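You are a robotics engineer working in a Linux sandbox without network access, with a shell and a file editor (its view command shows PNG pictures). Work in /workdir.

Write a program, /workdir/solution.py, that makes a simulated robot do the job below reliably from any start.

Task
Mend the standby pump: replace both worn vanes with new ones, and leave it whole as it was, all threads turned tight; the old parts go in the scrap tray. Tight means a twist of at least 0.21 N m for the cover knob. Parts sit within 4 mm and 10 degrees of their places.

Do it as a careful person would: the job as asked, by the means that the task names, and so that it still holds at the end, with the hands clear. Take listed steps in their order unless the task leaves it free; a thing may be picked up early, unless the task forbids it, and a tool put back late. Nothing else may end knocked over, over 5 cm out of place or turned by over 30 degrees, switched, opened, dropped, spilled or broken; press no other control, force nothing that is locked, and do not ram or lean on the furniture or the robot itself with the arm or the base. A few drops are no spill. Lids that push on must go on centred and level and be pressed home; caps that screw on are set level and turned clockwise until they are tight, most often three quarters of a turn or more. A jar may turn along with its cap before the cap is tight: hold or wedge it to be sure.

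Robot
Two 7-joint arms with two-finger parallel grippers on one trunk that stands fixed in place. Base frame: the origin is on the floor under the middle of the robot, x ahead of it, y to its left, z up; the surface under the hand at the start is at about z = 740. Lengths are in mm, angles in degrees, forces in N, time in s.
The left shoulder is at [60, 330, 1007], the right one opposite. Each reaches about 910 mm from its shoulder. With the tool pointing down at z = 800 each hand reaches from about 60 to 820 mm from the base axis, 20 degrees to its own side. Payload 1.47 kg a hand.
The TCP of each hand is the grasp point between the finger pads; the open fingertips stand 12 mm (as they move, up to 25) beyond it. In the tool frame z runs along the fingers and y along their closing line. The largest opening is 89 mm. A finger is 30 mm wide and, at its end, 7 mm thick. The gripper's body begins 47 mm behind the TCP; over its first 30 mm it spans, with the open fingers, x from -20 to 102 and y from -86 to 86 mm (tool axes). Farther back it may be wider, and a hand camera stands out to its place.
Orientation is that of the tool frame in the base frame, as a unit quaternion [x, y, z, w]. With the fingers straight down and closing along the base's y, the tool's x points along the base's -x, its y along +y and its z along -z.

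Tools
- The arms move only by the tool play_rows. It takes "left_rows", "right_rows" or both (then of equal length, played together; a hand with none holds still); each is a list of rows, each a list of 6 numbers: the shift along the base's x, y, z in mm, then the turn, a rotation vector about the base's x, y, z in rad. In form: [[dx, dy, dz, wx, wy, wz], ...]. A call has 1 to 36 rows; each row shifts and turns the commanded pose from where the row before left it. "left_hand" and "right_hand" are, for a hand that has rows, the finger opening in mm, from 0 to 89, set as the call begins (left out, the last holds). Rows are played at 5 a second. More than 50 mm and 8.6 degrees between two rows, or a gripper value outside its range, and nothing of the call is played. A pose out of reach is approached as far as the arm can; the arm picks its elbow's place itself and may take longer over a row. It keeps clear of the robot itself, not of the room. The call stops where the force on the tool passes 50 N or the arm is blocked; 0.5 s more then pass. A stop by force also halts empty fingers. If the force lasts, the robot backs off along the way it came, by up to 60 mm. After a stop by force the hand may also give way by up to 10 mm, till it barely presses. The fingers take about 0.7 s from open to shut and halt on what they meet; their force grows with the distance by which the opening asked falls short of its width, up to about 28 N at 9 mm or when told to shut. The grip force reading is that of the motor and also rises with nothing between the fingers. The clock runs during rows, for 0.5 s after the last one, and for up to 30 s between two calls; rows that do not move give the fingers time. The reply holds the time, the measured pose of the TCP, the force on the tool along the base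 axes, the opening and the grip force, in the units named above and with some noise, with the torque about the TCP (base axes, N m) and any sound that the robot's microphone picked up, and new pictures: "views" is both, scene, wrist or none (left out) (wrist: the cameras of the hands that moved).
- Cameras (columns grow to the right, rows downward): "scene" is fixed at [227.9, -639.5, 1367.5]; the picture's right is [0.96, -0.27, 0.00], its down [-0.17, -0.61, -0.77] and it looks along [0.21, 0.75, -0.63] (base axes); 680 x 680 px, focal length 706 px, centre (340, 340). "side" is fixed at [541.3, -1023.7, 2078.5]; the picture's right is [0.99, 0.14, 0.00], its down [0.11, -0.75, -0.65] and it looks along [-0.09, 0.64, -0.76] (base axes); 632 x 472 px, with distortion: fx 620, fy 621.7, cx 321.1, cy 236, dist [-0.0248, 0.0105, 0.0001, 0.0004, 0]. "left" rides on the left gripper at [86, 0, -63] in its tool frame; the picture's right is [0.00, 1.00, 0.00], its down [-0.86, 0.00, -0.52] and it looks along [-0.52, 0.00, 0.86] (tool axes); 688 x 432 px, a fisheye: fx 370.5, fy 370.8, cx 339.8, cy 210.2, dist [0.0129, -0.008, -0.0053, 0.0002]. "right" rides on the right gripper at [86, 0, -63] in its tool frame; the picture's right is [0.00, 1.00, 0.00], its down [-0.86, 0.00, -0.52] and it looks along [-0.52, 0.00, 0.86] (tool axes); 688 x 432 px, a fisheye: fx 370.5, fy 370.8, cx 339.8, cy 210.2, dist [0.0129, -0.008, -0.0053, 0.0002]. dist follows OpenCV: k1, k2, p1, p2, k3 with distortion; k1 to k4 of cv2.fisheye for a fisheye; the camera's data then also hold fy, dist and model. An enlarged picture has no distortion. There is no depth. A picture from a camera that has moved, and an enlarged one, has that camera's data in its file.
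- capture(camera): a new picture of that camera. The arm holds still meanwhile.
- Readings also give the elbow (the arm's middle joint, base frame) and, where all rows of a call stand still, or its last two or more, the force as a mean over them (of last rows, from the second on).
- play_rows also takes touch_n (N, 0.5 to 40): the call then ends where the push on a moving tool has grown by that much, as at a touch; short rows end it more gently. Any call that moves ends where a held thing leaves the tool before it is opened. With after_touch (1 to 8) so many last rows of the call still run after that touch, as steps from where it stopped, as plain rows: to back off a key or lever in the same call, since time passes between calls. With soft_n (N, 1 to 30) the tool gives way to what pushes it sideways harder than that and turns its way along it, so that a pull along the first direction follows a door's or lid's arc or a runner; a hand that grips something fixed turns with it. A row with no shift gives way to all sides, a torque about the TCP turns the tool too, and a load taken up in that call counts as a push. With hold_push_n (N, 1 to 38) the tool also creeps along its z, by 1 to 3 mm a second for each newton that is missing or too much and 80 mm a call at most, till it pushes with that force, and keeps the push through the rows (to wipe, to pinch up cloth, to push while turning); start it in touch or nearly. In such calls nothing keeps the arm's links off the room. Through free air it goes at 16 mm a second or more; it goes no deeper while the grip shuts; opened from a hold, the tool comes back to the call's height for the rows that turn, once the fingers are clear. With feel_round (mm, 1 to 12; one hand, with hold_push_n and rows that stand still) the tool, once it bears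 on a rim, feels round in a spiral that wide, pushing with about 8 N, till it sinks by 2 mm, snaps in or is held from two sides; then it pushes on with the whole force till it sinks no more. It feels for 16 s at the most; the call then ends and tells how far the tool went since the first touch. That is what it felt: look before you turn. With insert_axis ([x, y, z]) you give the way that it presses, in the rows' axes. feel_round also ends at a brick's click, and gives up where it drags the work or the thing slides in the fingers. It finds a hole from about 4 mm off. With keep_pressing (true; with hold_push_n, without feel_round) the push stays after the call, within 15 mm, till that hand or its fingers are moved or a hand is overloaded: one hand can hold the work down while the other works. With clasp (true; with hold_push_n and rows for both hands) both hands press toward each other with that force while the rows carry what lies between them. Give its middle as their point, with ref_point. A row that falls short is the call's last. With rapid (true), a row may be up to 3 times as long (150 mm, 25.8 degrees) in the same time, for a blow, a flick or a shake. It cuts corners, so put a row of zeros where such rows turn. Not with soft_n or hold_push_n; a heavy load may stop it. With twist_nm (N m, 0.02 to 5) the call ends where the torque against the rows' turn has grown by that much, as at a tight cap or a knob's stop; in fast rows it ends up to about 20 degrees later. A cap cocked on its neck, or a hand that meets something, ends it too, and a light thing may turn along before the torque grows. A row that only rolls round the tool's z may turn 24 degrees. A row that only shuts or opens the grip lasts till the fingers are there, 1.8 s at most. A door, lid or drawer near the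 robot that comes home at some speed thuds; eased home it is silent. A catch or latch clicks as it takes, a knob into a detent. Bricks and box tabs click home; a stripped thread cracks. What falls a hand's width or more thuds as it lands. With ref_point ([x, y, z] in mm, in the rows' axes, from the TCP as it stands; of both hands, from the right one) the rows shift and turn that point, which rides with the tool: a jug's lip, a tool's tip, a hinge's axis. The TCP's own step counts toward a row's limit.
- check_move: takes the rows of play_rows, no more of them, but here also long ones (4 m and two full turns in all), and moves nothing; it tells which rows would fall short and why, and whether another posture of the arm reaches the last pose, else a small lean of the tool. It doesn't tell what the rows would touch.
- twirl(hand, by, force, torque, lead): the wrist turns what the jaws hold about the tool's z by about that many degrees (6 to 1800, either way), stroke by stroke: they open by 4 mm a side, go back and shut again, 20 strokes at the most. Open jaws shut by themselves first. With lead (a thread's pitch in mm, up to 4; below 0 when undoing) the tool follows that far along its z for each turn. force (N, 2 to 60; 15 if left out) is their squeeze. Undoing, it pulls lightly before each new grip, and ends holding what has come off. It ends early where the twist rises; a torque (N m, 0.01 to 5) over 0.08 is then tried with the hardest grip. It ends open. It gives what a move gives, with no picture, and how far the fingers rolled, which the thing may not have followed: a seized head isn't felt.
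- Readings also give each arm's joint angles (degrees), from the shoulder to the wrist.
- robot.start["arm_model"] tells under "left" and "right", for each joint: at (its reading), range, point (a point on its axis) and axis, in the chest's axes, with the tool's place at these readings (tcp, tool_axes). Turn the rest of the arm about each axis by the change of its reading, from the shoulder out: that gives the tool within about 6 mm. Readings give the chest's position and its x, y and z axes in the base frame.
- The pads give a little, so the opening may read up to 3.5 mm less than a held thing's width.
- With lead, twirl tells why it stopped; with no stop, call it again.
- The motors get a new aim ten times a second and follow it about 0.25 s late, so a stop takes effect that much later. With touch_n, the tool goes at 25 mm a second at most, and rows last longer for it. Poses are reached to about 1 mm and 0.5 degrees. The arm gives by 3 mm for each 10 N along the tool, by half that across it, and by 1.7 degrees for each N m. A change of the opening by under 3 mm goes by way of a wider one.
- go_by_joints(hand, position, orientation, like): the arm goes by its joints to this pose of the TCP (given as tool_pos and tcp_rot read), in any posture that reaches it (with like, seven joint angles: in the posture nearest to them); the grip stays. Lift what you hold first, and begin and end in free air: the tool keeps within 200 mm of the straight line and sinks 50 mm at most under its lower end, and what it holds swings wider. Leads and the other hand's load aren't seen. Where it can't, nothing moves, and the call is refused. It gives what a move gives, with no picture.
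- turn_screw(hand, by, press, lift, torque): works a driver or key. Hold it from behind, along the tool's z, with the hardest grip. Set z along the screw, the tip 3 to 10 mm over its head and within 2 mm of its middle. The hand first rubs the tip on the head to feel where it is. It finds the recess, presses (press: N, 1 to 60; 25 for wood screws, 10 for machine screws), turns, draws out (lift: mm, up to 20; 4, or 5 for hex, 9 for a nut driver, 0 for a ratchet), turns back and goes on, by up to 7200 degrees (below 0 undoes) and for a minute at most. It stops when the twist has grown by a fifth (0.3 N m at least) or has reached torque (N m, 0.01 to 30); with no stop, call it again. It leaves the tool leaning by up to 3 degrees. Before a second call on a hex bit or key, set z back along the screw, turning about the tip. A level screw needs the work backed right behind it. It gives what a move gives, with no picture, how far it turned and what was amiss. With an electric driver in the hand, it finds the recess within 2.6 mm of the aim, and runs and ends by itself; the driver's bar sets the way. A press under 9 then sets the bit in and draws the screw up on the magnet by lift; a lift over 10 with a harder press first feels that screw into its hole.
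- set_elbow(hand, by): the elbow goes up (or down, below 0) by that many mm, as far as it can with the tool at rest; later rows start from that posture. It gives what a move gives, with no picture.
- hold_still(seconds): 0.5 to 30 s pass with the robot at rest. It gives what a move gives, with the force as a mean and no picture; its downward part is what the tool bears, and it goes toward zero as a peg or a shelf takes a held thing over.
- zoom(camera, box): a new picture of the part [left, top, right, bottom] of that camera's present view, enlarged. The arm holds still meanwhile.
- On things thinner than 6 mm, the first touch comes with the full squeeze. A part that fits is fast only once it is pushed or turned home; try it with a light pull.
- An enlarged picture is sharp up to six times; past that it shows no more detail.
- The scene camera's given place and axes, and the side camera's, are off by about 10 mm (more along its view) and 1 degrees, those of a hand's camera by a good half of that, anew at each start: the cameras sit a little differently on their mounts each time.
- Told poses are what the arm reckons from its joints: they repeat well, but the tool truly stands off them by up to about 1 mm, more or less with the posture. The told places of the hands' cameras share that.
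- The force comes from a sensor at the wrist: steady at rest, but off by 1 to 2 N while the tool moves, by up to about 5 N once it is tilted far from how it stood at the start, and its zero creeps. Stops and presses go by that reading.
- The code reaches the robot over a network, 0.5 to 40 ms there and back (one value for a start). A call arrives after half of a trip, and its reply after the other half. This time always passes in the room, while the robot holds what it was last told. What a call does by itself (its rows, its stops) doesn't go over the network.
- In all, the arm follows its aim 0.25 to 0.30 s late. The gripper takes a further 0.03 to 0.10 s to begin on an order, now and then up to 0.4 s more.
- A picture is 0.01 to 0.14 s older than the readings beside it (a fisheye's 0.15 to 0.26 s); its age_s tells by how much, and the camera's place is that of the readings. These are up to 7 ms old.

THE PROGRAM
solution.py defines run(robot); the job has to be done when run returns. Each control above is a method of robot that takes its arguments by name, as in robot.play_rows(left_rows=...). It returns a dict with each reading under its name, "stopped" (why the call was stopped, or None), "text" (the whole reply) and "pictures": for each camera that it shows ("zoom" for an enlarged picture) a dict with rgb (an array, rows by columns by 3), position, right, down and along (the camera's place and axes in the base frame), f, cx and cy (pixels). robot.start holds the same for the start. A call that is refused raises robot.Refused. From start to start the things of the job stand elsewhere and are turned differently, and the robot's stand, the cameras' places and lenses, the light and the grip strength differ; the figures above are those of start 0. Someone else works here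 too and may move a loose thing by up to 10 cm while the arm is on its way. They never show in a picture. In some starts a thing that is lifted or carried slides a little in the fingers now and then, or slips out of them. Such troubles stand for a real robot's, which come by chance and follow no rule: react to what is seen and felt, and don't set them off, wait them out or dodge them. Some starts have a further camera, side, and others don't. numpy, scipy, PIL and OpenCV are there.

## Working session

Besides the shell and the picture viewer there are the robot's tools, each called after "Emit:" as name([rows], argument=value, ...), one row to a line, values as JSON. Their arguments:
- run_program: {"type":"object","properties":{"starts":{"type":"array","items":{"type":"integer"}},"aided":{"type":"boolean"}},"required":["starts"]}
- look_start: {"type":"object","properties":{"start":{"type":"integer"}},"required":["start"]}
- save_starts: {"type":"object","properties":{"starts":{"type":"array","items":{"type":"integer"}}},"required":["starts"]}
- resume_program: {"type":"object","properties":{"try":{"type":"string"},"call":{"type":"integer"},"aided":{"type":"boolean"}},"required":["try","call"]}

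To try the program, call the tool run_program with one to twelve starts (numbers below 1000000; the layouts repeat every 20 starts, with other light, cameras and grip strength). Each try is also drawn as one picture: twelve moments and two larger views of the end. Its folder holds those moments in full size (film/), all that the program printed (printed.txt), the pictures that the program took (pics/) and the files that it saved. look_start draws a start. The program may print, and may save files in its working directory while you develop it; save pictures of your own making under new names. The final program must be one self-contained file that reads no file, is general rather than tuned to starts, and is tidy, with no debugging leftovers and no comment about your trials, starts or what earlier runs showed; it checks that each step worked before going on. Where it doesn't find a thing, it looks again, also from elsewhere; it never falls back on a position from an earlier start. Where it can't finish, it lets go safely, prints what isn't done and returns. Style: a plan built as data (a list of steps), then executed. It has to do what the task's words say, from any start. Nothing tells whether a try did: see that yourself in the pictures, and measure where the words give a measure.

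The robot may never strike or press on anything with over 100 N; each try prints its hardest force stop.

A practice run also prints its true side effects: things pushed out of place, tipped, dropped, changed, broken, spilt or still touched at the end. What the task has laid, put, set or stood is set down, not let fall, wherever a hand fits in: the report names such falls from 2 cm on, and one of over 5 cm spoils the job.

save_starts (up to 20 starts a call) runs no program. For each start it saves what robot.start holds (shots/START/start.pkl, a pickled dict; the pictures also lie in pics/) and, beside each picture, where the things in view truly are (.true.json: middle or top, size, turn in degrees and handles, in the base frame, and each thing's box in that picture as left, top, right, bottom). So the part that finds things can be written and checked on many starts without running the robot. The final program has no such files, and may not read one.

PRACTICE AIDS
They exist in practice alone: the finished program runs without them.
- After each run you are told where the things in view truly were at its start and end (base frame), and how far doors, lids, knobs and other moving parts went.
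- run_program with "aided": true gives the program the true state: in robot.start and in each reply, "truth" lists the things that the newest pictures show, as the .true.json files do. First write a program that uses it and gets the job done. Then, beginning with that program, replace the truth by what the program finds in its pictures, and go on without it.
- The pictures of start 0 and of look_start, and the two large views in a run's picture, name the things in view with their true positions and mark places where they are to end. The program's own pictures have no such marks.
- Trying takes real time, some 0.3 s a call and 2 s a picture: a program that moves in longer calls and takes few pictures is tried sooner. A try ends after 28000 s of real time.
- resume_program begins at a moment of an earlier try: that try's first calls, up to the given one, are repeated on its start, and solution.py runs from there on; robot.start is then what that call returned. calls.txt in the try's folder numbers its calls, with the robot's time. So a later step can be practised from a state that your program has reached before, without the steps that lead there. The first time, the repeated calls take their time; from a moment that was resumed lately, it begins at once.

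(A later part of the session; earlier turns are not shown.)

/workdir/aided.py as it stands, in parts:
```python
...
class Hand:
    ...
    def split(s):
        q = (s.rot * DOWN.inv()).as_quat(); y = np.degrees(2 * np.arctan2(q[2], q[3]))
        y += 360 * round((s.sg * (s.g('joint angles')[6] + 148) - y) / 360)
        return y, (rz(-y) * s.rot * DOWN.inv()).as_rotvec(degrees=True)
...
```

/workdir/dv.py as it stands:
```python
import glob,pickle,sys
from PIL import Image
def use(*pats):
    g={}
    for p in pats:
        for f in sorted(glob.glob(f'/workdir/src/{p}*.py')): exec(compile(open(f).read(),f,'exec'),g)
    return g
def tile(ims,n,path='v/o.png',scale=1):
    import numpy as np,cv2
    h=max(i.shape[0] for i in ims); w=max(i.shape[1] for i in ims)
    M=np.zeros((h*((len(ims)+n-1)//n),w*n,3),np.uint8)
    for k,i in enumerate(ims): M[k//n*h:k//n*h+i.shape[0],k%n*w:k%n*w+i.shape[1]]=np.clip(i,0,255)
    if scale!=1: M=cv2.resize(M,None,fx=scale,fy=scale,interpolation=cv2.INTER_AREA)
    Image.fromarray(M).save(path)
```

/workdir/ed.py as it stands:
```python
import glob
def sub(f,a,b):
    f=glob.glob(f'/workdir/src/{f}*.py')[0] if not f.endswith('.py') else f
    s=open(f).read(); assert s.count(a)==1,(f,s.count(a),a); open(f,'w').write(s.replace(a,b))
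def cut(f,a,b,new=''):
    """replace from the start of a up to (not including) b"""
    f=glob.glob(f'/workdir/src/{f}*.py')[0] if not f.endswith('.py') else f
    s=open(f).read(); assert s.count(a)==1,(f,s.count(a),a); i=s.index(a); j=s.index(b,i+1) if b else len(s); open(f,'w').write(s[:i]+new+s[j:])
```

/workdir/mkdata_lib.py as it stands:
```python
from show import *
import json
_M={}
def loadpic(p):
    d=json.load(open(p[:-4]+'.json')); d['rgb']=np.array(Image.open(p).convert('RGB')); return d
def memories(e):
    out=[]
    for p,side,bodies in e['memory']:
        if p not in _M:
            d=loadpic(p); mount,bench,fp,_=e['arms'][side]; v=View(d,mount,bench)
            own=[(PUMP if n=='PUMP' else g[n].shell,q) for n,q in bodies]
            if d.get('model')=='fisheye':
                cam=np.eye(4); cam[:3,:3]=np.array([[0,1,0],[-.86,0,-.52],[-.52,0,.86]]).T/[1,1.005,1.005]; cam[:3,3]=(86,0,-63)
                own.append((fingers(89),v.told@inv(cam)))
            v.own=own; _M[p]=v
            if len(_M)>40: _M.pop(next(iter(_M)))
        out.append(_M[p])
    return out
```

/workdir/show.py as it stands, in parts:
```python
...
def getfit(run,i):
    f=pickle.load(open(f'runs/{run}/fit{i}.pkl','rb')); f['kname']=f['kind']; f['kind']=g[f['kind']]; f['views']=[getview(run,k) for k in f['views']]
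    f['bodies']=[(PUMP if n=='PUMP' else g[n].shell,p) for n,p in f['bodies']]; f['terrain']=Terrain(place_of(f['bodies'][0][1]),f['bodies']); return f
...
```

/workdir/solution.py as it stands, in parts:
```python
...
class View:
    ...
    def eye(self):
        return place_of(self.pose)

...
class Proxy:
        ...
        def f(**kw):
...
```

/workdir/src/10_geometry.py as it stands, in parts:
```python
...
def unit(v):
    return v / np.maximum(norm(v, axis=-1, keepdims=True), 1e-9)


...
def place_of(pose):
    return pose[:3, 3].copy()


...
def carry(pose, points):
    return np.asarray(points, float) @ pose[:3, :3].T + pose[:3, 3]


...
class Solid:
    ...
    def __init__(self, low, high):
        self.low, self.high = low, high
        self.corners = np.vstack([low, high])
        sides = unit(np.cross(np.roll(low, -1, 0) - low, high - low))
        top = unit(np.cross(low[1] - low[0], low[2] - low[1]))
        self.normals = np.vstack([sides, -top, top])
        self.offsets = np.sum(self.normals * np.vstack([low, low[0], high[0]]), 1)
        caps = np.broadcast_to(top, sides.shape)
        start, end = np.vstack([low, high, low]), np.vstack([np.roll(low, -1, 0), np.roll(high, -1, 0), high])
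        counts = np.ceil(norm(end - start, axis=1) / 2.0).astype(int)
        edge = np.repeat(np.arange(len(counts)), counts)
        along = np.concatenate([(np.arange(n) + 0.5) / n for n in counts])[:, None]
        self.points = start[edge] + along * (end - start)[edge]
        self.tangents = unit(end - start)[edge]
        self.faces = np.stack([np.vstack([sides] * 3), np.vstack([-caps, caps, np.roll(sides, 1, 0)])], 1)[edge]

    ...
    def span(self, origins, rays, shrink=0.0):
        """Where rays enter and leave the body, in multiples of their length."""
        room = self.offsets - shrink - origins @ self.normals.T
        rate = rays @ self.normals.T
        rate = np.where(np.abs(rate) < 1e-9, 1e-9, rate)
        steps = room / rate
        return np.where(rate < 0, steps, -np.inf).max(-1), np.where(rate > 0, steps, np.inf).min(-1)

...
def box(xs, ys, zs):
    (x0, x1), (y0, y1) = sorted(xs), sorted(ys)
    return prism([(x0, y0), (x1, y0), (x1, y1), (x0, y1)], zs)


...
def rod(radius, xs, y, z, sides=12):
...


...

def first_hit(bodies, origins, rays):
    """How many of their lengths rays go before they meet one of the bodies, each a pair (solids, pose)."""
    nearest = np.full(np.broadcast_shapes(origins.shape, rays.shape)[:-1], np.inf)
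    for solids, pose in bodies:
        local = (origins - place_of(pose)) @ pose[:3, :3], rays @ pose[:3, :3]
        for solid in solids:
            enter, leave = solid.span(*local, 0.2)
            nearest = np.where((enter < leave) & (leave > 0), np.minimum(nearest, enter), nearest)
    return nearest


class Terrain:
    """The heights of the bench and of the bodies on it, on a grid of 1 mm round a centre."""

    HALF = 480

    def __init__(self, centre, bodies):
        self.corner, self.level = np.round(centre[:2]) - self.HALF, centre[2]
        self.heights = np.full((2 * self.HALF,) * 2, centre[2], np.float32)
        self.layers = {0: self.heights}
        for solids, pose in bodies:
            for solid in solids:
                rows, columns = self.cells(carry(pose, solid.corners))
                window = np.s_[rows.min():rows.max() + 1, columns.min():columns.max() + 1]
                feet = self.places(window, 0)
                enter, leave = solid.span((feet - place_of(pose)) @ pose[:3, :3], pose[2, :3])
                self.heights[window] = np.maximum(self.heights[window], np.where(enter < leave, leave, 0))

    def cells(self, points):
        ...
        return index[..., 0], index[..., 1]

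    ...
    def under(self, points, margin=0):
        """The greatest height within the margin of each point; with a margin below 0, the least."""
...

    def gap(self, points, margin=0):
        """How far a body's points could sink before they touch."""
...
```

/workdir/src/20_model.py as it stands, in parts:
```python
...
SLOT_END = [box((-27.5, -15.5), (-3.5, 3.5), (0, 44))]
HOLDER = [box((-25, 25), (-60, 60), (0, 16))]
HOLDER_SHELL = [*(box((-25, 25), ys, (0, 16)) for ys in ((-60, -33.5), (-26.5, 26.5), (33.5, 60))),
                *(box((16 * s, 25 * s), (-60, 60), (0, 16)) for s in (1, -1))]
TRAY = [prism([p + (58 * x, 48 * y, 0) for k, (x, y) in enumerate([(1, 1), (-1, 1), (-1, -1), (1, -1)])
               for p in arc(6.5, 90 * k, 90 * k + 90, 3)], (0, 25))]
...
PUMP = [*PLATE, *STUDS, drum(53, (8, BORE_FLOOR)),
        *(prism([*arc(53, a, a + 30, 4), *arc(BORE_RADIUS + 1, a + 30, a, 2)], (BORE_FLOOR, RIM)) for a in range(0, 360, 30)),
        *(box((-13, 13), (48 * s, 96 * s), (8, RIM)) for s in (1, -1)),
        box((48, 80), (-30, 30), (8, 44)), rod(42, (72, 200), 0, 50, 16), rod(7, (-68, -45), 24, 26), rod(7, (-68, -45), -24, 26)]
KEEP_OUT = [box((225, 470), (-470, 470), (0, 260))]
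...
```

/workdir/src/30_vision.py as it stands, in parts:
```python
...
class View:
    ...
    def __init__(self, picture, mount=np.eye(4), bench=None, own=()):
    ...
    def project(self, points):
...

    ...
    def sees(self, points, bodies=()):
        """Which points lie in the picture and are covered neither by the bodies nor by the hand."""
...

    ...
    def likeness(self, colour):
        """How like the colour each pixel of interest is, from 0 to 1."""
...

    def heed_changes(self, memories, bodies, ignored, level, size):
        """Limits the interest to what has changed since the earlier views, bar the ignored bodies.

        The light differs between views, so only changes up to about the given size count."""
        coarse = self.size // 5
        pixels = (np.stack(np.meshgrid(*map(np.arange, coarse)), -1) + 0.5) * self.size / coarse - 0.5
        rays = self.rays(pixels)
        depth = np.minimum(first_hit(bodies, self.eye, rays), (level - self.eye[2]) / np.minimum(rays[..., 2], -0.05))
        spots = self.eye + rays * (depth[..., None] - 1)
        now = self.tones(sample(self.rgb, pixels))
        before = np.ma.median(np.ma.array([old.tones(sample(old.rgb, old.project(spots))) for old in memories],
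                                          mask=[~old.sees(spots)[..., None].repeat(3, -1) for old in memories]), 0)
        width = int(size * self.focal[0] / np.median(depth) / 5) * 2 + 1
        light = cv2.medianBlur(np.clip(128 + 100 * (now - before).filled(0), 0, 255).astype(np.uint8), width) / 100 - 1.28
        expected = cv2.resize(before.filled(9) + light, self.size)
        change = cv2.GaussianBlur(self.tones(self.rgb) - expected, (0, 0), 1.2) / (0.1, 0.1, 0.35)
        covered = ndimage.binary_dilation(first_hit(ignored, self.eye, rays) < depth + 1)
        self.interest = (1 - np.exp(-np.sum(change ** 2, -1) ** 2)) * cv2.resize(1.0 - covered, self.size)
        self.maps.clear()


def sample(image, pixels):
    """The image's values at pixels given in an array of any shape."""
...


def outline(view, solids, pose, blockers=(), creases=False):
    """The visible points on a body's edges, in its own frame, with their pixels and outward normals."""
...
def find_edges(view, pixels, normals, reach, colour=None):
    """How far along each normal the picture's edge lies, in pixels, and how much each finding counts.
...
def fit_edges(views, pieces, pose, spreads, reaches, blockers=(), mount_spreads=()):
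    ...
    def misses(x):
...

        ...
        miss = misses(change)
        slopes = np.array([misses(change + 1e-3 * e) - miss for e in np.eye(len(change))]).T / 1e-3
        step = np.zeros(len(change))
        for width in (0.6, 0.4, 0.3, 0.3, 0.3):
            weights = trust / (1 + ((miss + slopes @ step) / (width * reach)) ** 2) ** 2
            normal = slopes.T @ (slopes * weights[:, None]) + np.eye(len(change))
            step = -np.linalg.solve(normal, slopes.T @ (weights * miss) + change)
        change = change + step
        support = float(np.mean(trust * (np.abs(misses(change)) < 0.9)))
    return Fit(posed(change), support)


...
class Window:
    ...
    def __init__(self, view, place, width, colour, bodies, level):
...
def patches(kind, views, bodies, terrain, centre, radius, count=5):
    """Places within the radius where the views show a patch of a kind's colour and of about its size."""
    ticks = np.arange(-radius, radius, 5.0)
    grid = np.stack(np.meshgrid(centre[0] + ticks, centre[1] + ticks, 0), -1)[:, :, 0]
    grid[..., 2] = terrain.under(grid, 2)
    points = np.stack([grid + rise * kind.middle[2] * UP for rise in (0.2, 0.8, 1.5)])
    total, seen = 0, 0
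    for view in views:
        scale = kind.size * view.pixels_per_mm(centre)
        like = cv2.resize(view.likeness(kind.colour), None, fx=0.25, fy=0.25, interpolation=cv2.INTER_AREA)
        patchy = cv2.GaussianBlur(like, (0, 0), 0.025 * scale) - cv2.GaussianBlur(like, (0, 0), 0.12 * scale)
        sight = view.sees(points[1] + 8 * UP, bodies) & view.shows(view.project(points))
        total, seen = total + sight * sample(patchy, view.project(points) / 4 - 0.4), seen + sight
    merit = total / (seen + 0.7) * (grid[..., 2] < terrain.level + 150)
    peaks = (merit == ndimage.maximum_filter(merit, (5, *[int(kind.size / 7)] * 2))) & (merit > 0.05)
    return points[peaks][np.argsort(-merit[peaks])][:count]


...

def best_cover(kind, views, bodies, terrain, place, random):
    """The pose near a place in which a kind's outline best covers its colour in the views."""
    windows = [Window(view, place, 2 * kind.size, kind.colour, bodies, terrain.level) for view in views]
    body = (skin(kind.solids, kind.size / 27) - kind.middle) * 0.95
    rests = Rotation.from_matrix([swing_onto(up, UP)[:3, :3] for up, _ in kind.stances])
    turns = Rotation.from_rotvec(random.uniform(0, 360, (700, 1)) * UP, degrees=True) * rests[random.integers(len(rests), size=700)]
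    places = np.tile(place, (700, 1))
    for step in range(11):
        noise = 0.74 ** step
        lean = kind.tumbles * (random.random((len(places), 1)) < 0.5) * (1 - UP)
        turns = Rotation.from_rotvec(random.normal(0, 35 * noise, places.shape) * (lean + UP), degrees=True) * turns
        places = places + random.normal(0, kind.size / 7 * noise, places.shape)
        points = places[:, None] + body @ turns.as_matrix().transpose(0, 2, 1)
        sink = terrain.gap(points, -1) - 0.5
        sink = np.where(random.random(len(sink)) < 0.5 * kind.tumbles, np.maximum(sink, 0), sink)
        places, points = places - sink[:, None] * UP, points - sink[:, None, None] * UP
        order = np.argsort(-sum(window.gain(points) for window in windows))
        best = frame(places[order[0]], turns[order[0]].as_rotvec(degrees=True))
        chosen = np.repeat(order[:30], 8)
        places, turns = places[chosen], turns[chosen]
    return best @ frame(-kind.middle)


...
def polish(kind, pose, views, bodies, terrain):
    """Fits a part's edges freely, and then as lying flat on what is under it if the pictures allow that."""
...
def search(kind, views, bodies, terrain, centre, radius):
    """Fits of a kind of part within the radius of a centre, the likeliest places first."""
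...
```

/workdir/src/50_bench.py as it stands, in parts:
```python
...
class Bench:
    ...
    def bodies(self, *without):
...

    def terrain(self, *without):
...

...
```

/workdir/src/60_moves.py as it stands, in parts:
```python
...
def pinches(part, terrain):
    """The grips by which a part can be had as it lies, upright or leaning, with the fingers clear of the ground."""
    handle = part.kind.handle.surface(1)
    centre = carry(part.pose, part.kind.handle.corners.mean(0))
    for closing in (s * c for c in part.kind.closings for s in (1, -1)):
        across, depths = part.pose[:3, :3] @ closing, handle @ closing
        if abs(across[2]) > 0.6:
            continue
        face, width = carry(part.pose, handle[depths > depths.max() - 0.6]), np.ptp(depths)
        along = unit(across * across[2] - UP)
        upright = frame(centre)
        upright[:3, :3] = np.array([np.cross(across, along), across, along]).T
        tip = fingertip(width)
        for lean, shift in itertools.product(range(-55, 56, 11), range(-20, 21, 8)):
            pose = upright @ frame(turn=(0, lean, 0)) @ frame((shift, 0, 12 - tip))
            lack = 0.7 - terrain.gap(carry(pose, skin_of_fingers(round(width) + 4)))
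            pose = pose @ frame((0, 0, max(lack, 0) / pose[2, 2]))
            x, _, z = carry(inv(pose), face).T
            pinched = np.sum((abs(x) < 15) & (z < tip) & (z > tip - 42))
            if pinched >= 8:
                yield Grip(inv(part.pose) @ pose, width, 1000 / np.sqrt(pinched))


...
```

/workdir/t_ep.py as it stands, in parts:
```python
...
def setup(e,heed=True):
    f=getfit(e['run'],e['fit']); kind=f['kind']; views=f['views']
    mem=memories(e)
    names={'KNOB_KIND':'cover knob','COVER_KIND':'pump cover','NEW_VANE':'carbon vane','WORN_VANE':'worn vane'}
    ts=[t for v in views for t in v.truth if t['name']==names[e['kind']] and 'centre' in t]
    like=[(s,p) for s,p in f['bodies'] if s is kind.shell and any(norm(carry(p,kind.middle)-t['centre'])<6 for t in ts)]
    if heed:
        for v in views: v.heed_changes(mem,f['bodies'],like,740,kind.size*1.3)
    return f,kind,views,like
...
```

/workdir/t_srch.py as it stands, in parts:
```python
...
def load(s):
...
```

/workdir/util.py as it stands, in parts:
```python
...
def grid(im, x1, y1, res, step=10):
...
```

View /workdir/v/o.png

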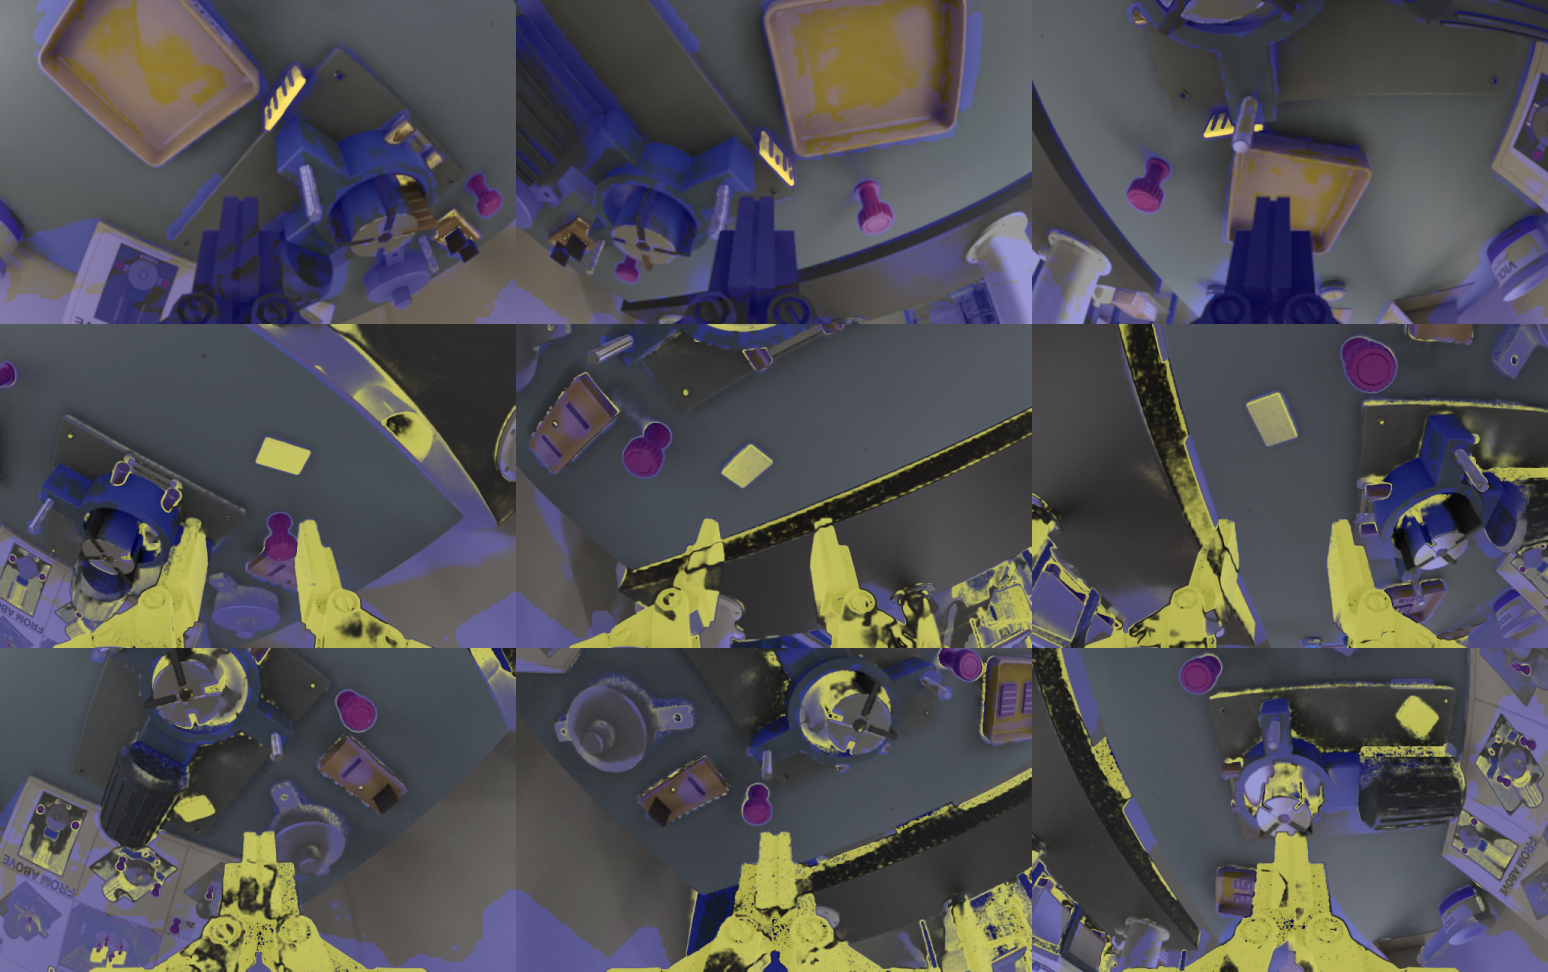

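```bash
cd /workdir; python3 - <<'E'
from ed import *
cut('10','def first_hit(','class Terrain','''def first_hit(bodies, origins, rays):
    """How many of their lengths rays go before they meet one of the bodies, each a pair (solids, pose)."""
    shape = np.broadcast_shapes(origins.shape, rays.shape)
    origins, rays = (np.broadcast_to(v, shape).reshape(-1, 3) for v in (origins, rays))
    ways = unit(rays)
    moments, nearest = np.cross(origins, ways), np.full(len(rays), np.inf)
    for solids, pose in bodies:
        for solid in solids:
            off = ways @ np.cross(carry(pose, solid.centre), np.eye(3)) - moments
            near = np.flatnonzero(np.einsum("ij,ij->i", off, off) < solid.radius ** 2)
            enter, leave = solid.span((origins[near] - place_of(pose)) @ pose[:3, :3], rays[near] @ pose[:3, :3], 0.2)
            nearest[near] = np.minimum(nearest[near], np.where((enter < leave) & (leave > 0), enter, np.inf))
    return nearest.reshape(shape[:-1])


''')
sub('10',"        self.corners = np.vstack([low, high])\n","        self.corners = np.vstack([low, high])\n        self.centre = self.corners.mean(0)\n        self.radius = norm(self.corners - self.centre, axis=1).max()\n")
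sub('60',"part.kind.handle.corners.mean(0)","part.kind.handle.centre")
E
cat > t_ep2.py <<'E'
from t_ep import *
from scipy import ndimage
sel=sys.argv[1]; half=int(sys.argv[2])
res=[]
for n,e in enumerate(E):
    if n%2!=half or not eval(sel): continue
    t=time.time(); f,kind,views,like=setup(e); t1=time.time()-t
    radius=(140 if norm(views[0].eye-e['centre'])<260 else 200) if e['wide'] else 20
    tr=[np.array(t['centre']) for t in e['truth']]
    vis=[c for c in tr if norm((c-e['centre'])[:2],np.inf)<radius+(0 if e['wide'] else 10)]
    fits=list(itertools.chain([polish(kind,e['first'],views,f['bodies'],f['terrain'])] if not e['wide'] else [],search(kind,views,f['bodies'],f['terrain'],e['centre'],radius)))
    rows=[]
    for ft in fits:
        c=carry(ft.pose,kind.middle); err=min([norm(c-x) for x in tr],default=999)
        rows.append((err,ft.support,c-place_of(f['bodies'][0][1]),ft.pose))
    good=[r[1] for r in rows if r[0]<4]; bad=max([r for r in rows if r[0]>=4],key=lambda r:r[1],default=None)
    print(e['run'][4:],e['fit'],e['kind'][:4],'wide' if e['wide'] else 'zoom','in' if vis else 'OUT', 'first',next((k for k,r in enumerate(rows) if r[0]<4),None),'good %.2f'%max(good,default=0),'bad',bad and '%.2f err %.0f at %s'%(bad[1],bad[0],np.round(bad[2])),'%.1fs %.1fs'%(t1,time.time()-t),flush=True)
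    res.append((n,rows))
pickle.dump(res,open(f'x/res{half}.pkl','wb'))
E
export OMP_NUM_THREADS=1 OPENBLAS_NUM_THREADS=1; for h in 0 1; do timeout 560 python3 t_ep2.py "e['wide'] and 'VANE' in e['kind']" $h > x/o$h.txt 2>&1 & done; wait; sort -k1,1 -k2,2n x/o0.txt x/o1.txt
```

```text
start1 38 WORN wide in first 0 good 0.91 bad None 1.6s 3.2s
start1 43 WORN wide in first 0 good 0.61 bad None 1.3s 2.9s
start1 51 WORN wide in first 0 good 0.59 bad None 1.2s 6.7s
start1 71 NEW_ wide in first None good 0.00 bad 0.17 err 144 at [-34. 357.  20.] 1.7s 8.3s
start1 86 NEW_ wide in first 0 good 0.84 bad 0.50 err 219 at [-219.  271.   14.] 1.2s 8.2s
start1 101 NEW_ wide in first 0 good 0.96 bad 0.27 err 271 at [-231.   63.   18.] 1.2s 8.0s
start12 21 WORN wide in first None good 0.00 bad None 1.7s 6.7s
start12 26 WORN wide in first 0 good 0.72 bad None 1.4s 4.1s
start12 31 WORN wide in first 0 good 0.88 bad None 1.5s 3.1s
start12 35 WORN wide in first None good 0.00 bad None 1.4s 5.3s
start12 41 WORN wide in first 0 good 0.89 bad None 1.4s 2.9s
start14 81 WORN wide in first 0 good 0.95 bad None 1.5s 3.5s
start14 86 WORN wide in first 0 good 0.91 bad None 1.3s 3.0s
start14 90 NEW_ wide in first 0 good 0.88 bad None 1.3s 8.9s
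start14 113 NEW_ wide in first 0 good 0.88 bad 0.49 err 15 at [-21. 127.  14.] 1.7s 9.7s
start14 118 NEW_ wide in first 0 good 0.82 bad 0.37 err 174 at [ 73.  34. 104.] 1.7s 9.3s
start2 42 WORN wide in first 0 good 0.98 bad None 1.6s 5.1s
start2 46 WORN wide in first 0 good 0.89 bad None 1.7s 3.4s
start2 50 WORN wide in first 0 good 0.92 bad None 1.4s 3.4s
start2 54 WORN wide in first 0 good 0.91 bad None 1.4s 4.6s
start2 59 WORN wide in first 0 good 0.99 bad None 1.1s 2.6s
start2 63 NEW_ wide in first 0 good 0.81 bad None 1.1s 8.5s
start2 69 NEW_ wide in first 0 good 0.81 bad 0.37 err 173 at [251.   2.  24.] 1.3s 7.6s
start2 73 NEW_ wide in first 0 good 0.89 bad 0.46 err 172 at [248.   2.  27.] 1.3s 8.2s
start2 91 NEW_ wide in first 0 good 0.83 bad None 1.8s 8.7s
start2 106 NEW_ wide in first 0 good 0.94 bad 0.43 err 62 at [-22.  24.  54.] 1.4s 9.1s
start2 118 NEW_ wide in first 0 good 0.86 bad 0.39 err 123 at [-239.  172.   15.] 1.4s 7.9s
start2 135 NEW_ wide in first 0 good 0.89 bad 0.52 err 149 at [-21.  27.  54.] 1.5s 8.2s
start2 153 NEW_ wide in first 0 good 0.90 bad 0.36 err 186 at [  1.  77. 116.] 1.3s 9.1s
start2 173 NEW_ wide OUT first None good 0.00 bad 0.47 err 365 at [-205. -267.   18.] 1.3s 7.9s
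start2 186 NEW_ wide OUT first None good 0.00 bad 0.41 err 330 at [123. 284.  29.] 1.2s 8.0s
start2 200 NEW_ wide OUT first None good 0.00 bad 0.22 err 371 at [208.  16.  86.] 1.2s 7.9s
start2 214 NEW_ wide OUT first None good 0.00 bad 0.36 err 436 at [249. -93.  30.] 1.1s 6.1s
start2 227 NEW_ wide OUT first None good 0.00 bad 1.00 err 602 at [ -72. -504.   21.] 0.8s 6.2s
start2 241 NEW_ wide OUT first None good 0.00 bad 0.38 err 548 at [-239. -447.    9.] 1.1s 8.4s
start2 255 NEW_ wide OUT first None good 0.00 bad 1.00 err 614 at [ -68. -516.   22.] 0.8s 5.7s
start2 270 NEW_ wide OUT first None good 0.00 bad 1.00 err 424 at [-144. -330.   23.] 0.8s 5.2s
start2 276 NEW_ wide OUT first None good 0.00 bad 0.57 err 187 at [-232.  -71.   22.] 1.1s 6.8s
start3 44 WORN wide in first 0 good 0.95 bad None 1.6s 8.6s
start3 51 WORN wide in first 0 good 0.92 bad None 1.2s 3.0s
start3 56 WORN wide in first 0 good 0.89 bad None 1.2s 4.4s
start3 60 NEW_ wide in first 0 good 0.72 bad None 1.4s 8.9s
start3 77 NEW_ wide in first 0 good 0.87 bad 0.51 err 190 at [11. 27. 99.] 1.4s 8.0s
start3 92 NEW_ wide in first 0 good 0.83 bad 0.68 err 191 at [30.  9. 68.] 1.3s 8.4s
start6 37 WORN wide in first 0 good 0.96 bad None 1.6s 5.0s
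start6 42 WORN wide in first 0 good 0.91 bad None 1.4s 3.2s
start6 46 NEW_ wide OUT first None good 0.00 bad 0.35 err 104 at [148. 174.  26.] 1.3s 7.9s
start6 62 NEW_ wide in first 0 good 0.81 bad 0.36 err 149 at [27.  6. 58.] 1.4s 8.6s
start6 79 NEW_ wide OUT first None good 0.00 bad 0.62 err 66 at [96. 66. 45.] 1.2s 7.9s
start6 97 NEW_ wide in first 0 good 0.92 bad 0.20 err 197 at [112. 259.  55.] 1.3s 8.1s
start6 109 NEW_ wide OUT first None good 0.00 bad 0.52 err 398 at [-224.  200.   15.] 1.5s 7.8s
start6 123 NEW_ wide OUT first None good 0.00 bad 0.49 err 152 at [ 73. -23. 101.] 0.9s 6.0s
start6 125 NEW_ wide OUT first None good 0.00 bad 0.51 err 408 at [-238.  -48.   24.] 0.9s 6.7s
start6 136 NEW_ wide OUT first None good 0.00 bad 0.41 err 222 at [ 265. -120.   18.] 1.3s 7.4s
start6 152 NEW_ wide OUT first None good 0.00 bad 0.67 err 23 at [134.  71.  25.] 1.6s 8.8s
start6 169 NEW_ wide OUT first None good 0.00 bad 0.68 err 31 at [129.  71.  31.] 1.4s 9.1s
start8 39 WORN wide in first 0 good 0.80 bad None 1.7s 9.0s
start8 49 WORN wide in first None good 0.00 bad None 1.6s 8.0s
start8 54 WORN wide in first None good 0.00 bad 0.62 err 8 at [ -19. -120.   15.] 1.4s 8.3s
start8 59 WORN wide in first None good 0.00 bad 0.67 err 6 at [ -19. -118.   14.] 1.5s 7.1s
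start9 36 WORN wide in first 0 good 0.98 bad None 1.6s 3.3s
start9 40 WORN wide in first 0 good 0.96 bad None 1.3s 3.0s
start9 50 WORN wide in first 0 good 0.93 bad None 1.3s 5.6s
```

```bash
cd /workdir; python3 t_ep.py 024_start1:71 022_start12:21 022_start12:35; python3 - <<'E'
import pickle
for e in pickle.load(open('/workdir/x/episodes.pkl','rb')):
    if (e['run'][4:],e['fit']) in [('start1',71),('start12',21),('start12',35)]: print(e['centre'],[(t['centre'],t['tilt']) for t in e['truth']])
E
```

```text
1.5894732475280762
1.541107177734375
1.2379944324493408
[406.30390918 216.75900505 770.12351409] [([414.0, 226.0, 756.0], 90)]
[490.84744397 127.87927778 796.89652367] [([492.0, 127.0, 795.0], 0)]
[447.43801768 127.93581713 797.10338386] [([448.0, 127.0, 795.0], 0)]
```

View /workdir/v/o.png

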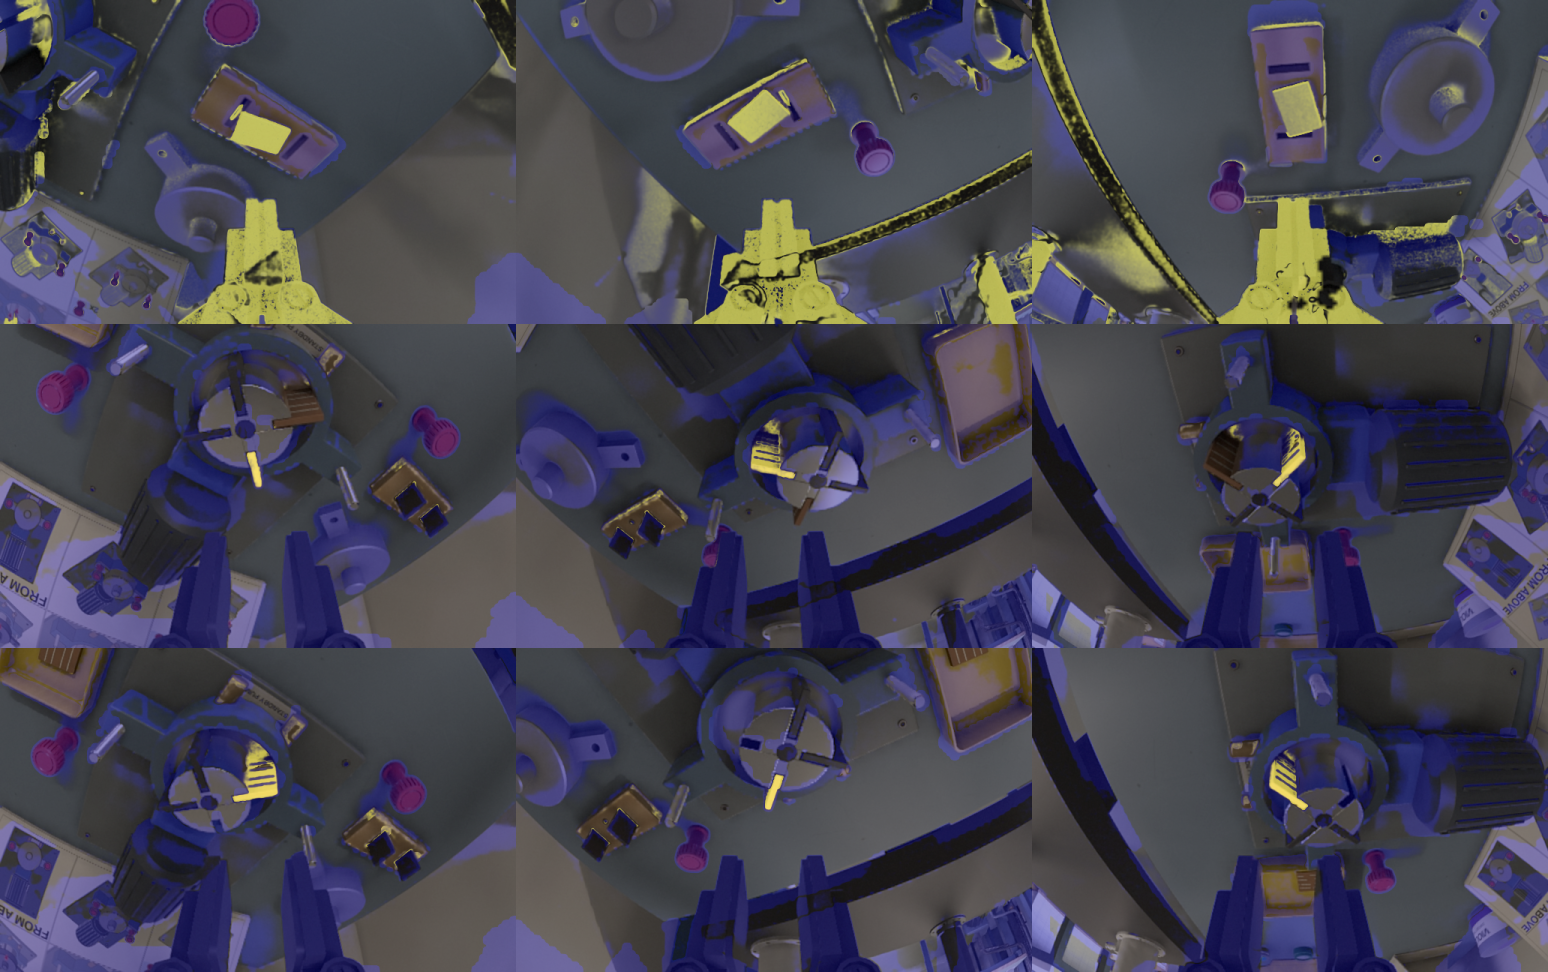

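```bash
cd /workdir; python3 - <<'E'
from ed import *
cut('20','HOLDER = [','TRAY = [','''HOLDER = [box((-25, 25), (-60, 60), (0, 14))]
HOLDER_SHELL = [*(box((-25, 25), ys, (0, 14)) for ys in ((-60, -33.5), (-26.5, 26.5), (33.5, 60))),
                *(box((16 * s, 25 * s), (-60, 60), (0, 14)) for s in (1, -1))]
''')
E
cat > t_ov.py <<'E'
from show import *
ims=[]
for a in sys.argv[1:]:
    run,i,k=a.split(':'); f=getfit(run,int(i)); v=f['views'][int(k)]; z=2.6
    im=cv2.resize((255*(v.picture['rgb']/255.)**.6).astype(np.uint8),None,fx=z,fy=z,interpolation=cv2.INTER_CUBIC)
    for s,p in f['bodies']:
        _,px,_=outline(v,s,p,[b for b in f['bodies'] if b[1] is not p],True)
        for u in (px+.5)*z-.5: cv2.circle(im,(int(round(u[0]*16)),int(round(u[1]*16))),12,(0,255,0),-1,cv2.LINE_AA,4)
    c=(v.project(carry(f['bodies'][0][1],(35,0,40)))*z).astype(int); lo=np.clip(c-(430,330),0,np.array(im.shape[1::-1])-(860,660)); ims.append(im[lo[1]:lo[1]+660,lo[0]:lo[0]+860])
tile(ims,2)
E
python3 t_ov.py 022_start12:21:0 022_start12:21:1 022_start12:21:2 024_start2:120:0
```

```text
(no output)
```

View /workdir/v/o.png

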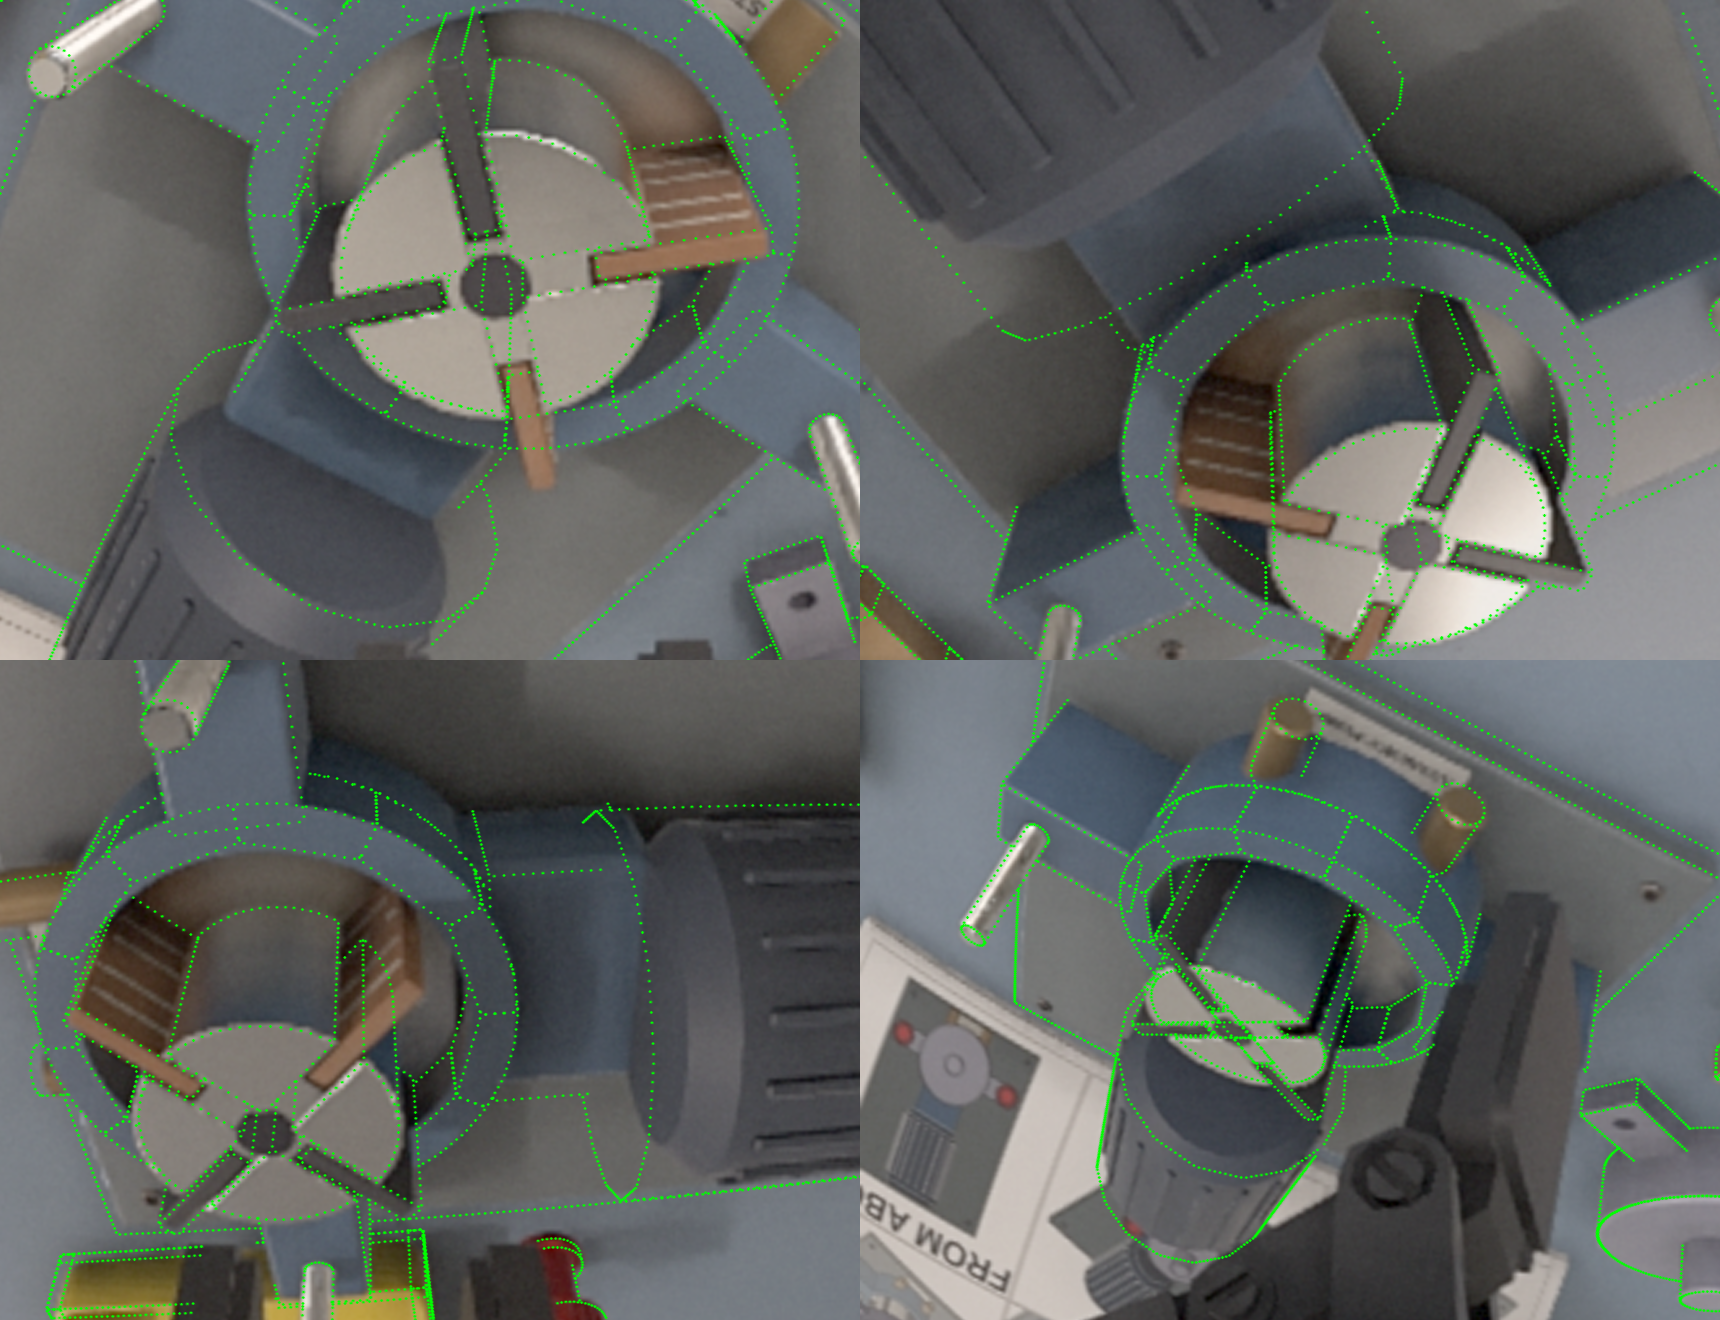

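```bash
cd /workdir; cat > t_mot.py <<'E'
from t_ep import *
e=[e for e in E if e['run']=='024_start2' and e['step']>9][0]; mem=memories(e); P=e['memory'][0][2][0][1]
V=[(v,v.own[1:],P) for v in mem[:12]]
for run,i in(('022_start12',21),('024_start2',120),('024_start6',57),('024_start2',73),('024_start6',169),('024_start6',152)):
    f=getfit(run,i); V+=[(v,f['bodies'][1:],f['bodies'][0][1]) for v in f['views']]
base=PUMP[:-4]
def score(solids,which):
    s=n=0
    for v,b,P in V:
        _,px,nr=outline(v,[solids[which]],P,[(base+[x for k,x in enumerate(solids) if k!=which],P),*b],True)
        if len(px):
            o,w=find_edges(v,px,nr,4); s+=np.sum(w*np.exp(-(o/1.5)**2)); n+=len(px)
    return s/(n+1)
def mk(p): return [box((48,p[2]+2),(-p[4],p[4]),(8,p[5])),rod(p[0],(p[2],p[3]),0,p[1],16)]
p=[40,50,86,196,28,44]
for it in range(2):
    for k,rng in((0,range(36,44)),(1,range(46,55)),(2,range(78,96,2)),(3,range(180,206,3)),(4,range(24,33)),(5,range(36,52,2))):
        sc=[(score(mk(p[:k]+[x]+p[k+1:]),int(k<4)),x) for x in rng]; p[k]=max(sc)[1]
        if it: print(k,[(x,round(s,2)) for s,x in sc])
print(p)
E
python3 t_mot.py | sed 's/np.float[0-9]*//g'
```

```text
0 [(36, (0.29)), (37, (0.36)), (38, (0.49)), (39, (0.49)), (40, (0.45)), (41, (0.42)), (42, (0.37)), (43, (0.26))]
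1 [(46, (0.32)), (47, (0.36)), (48, (0.44)), (49, (0.49)), (50, (0.5)), (51, (0.47)), (52, (0.45)), (53, (0.44)), (54, (0.4))]
2 [(78, (0.4)), (80, (0.39)), (82, (0.4)), (84, (0.41)), (86, (0.41)), (88, (0.43)), (90, (0.5)), (92, (0.44)), (94, (0.43))]
3 [(180, (0.43)), (183, (0.42)), (186, (0.47)), (189, (0.5)), (192, (0.46)), (195, (0.44)), (198, (0.43)), (201, (0.43)), (204, (0.41))]
4 [(24, (0.23)), (25, (0.3)), (26, (0.33)), (27, (0.34)), (28, (0.35)), (29, (0.4)), (30, (0.46)), (31, (0.38)), (32, (0.27))]
5 [(36, (0.46)), (38, (0.47)), (40, (0.39)), (42, (0.37)), (44, (0.34)), (46, (0.32)), (48, (0.3)), (50, (0.27))]
[38, 50, 90, 189, 30, 38]
```

```bash
cd /workdir; python3 - <<'E'
from ed import *
sub('20',"box((48, 80), (-30, 30), (8, 44)), rod(42, (72, 200), 0, 50, 16), rod(7, (-68, -45), 24, 26), rod(7, (-68, -45), -24, 26)]",
 "box((48, 90), (-30, 30), (8, 38)), rod(40, (90, 190), 0, 50, 16), *(rod(7, (-68, -45), y, 26) for y in (24, -24))]")
sub('10','''    """The heights of the bench and of the bodies on it, on a grid of 1 mm round a centre."""''','''    """The heights of the bench and of the bodies on it, on a grid of 1 mm round a centre; extent marks the bench's cells."""''')
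sub('10',"def __init__(self, centre, bodies):","def __init__(self, centre, bodies, extent=True):")
sub('10',"self.heights = np.full((2 * self.HALF,) * 2, centre[2], np.float32)","self.heights = np.full((2 * self.HALF,) * 2, centre[2] * extent, np.float32)")
sub('30',"def heed_changes(self, memories, bodies, ignored, level, size):","def heed_changes(self, memories, bodies, ignored, terrain, size):")
sub('30','''"""Limits the interest to what has changed since the earlier views, bar the ignored bodies.''','''"""Limits the interest to what has changed on the bench since the earlier views, bar the ignored bodies.''')
sub('30',"(level - self.eye[2]) / np.minimum(rays[..., 2], -0.05))","(terrain.level - self.eye[2]) / np.minimum(rays[..., 2], -0.05))")
sub('30',"""        self.interest = (1 - np.exp(-np.sum(change ** 2, -1) ** 2)) * cv2.resize(1.0 - covered, self.size)
""","""        wanted = ~covered & (terrain.under(spots, 12) >= terrain.level)
        self.interest = (1 - np.exp(-np.sum(change ** 2, -1) ** 2)) * cv2.resize(1.0 * wanted, self.size)
""")
sub('30',"merit = total / (seen + 0.7) * (grid[..., 2] < terrain.level + 150)","merit = total / (seen + 0.7) * (abs(grid[..., 2] - terrain.level) < 150)")
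sub('30',"support = float(np.mean(trust * (np.abs(misses(change)) < 0.9)))","support = float(np.sum(trust * (np.abs(misses(change)) < 0.9))) / max(len(trust), 25)")
sub('30','def best_cover(','''def hull(cells):
    corners = cv2.convexHull(cv2.findNonZero(cells.astype(np.uint8)))
    return cv2.fillConvexPoly(np.zeros(cells.shape, np.uint8), corners, 1) > 0


def best_cover(''')
sub('t_ep.py',"""    if heed:
        for v in views: v.heed_changes(mem,f['bodies'],like,740,kind.size*1.3)""","""    S=pickle.load(open(f"runs/{e['run']}/state4.pkl",'rb')); f['terrain']=Terrain(place_of(S['pump']),[(KEEP_OUT,S['pump'])]+f['bodies'],hull(S['bare']))
    if heed:
        for v in views: v.heed_changes(mem,f['bodies'],like,f['terrain'],kind.size*1.3)""")
sub('t_ep2.py',"rows.append((err,ft.support,c-place_of(f['bodies'][0][1]),ft.pose))","""pts=carry(ft.pose,kind.skin); inner=carry(ft.pose,kind.middle+.85*(kind.skin-kind.middle)); sees=[v.sees(pts,f['bodies']) for v in views]
        fills=[sample(v.likeness(kind.colour),v.project(inner))[s] for v,s in zip(views,sees)]
        rows.append((err,ft.support,c-place_of(f['bodies'][0][1]),ft.pose,np.concatenate(fills+[[0]]).mean(),np.mean(sees),f['terrain'].gap(pts,2)))""")
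E
export OMP_NUM_THREADS=1 OPENBLAS_NUM_THREADS=1; for h in 0 1; do timeout 570 python3 t_ep2.py "True" $h > x/o$h.txt 2>&1 & done; wait; sort -k1,1 -k2,2n x/o0.txt x/o1.txt | grep -v "first 0 good 0.[6-9].* bad \(None\|0.[0-4]\)" | grep -v "OUT.*bad \(None\|0.[0-4]\)"; cat x/o?.txt | wc -l
```

```text
start1 46 WORN zoom in first 1 good 0.61 bad 0.25 err 18 at [ -33. -230.   13.] 2.4s 4.1s
start1 51 WORN wide in first 0 good 0.59 bad None 1.4s 6.5s
start1 60 WORN zoom in first 1 good 0.54 bad 0.45 err 10 at [ -32. -222.    9.] 2.3s 4.2s
start1 125 COVE wide OUT first None good 0.00 bad 0.71 err 141 at [68. 94. 61.] 1.5s 4.2s
start1 128 COVE zoom OUT first None good 0.00 bad 0.65 err 142 at [68. 93. 61.] 2.4s 5.4s
start1 137 COVE wide in first None good 0.00 bad 0.70 err 41 at [ 81. 195.  36.] 1.5s 5.5s
start1 139 COVE zoom OUT first None good 0.00 bad 0.67 err 40 at [ 82. 195.  36.] 2.0s 5.5s
start12 26 WORN wide in first 1 good 0.61 bad 0.64 err 10 at [17. 11. 61.] 1.6s 4.6s
start12 35 WORN wide in first None good 0.00 bad None 1.6s 5.8s
start2 135 NEW_ wide in first 0 good 0.89 bad 0.51 err 147 at [-26.  26.  56.] 1.4s 7.9s
start2 173 NEW_ wide OUT first None good 0.00 bad 0.53 err 391 at [-205. -293.   19.] 1.5s 8.0s
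start2 227 NEW_ wide OUT first None good 0.00 bad 1.00 err 614 at [ -70. -517.   15.] 1.0s 6.5s
start2 255 NEW_ wide OUT first None good 0.00 bad 0.84 err 608 at [ -60. -509.   22.] 1.1s 6.4s
start2 270 NEW_ wide OUT first None good 0.00 bad 1.00 err 438 at [-144. -345.   14.] 1.1s 5.8s
start3 77 NEW_ wide in first 0 good 0.87 bad 0.50 err 189 at [13. 23. 89.] 1.7s 8.8s
start3 92 NEW_ wide in first 0 good 0.85 bad 0.70 err 185 at [-22.  21.  54.] 1.5s 7.0s
start6 79 NEW_ wide OUT first None good 0.00 bad 0.65 err 29 at [127.  70.  27.] 1.1s 5.8s
start6 109 NEW_ wide OUT first None good 0.00 bad 0.52 err 25 at [133.  78.  25.] 0.9s 4.8s
start6 125 NEW_ wide OUT first None good 0.00 bad 0.55 err 126 at [107. -44.  32.] 1.0s 4.6s
start6 133 NEW_ zoom OUT first None good 0.00 bad 0.51 err 198 at [-16. -23.  57.] 3.7s 5.5s
start6 152 NEW_ wide OUT first None good 0.00 bad 0.71 err 6 at [148.  70.  15.] 1.0s 5.9s
start6 169 NEW_ wide OUT first None good 0.00 bad 0.63 err 5 at [149.  69.  14.] 1.1s 7.3s
start8 49 WORN wide in first None good 0.00 bad None 1.8s 7.6s
start8 54 WORN wide in first None good 0.00 bad 0.62 err 8 at [ -19. -120.   15.] 2.0s 9.3s
start8 59 WORN wide in first None good 0.00 bad 0.67 err 6 at [ -19. -118.   14.] 1.8s 7.5s
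start9 45 WORN zoom in first 1 good 0.87 bad 0.29 err 11 at [  97. -272.   11.] 2.8s 4.9s
160
```

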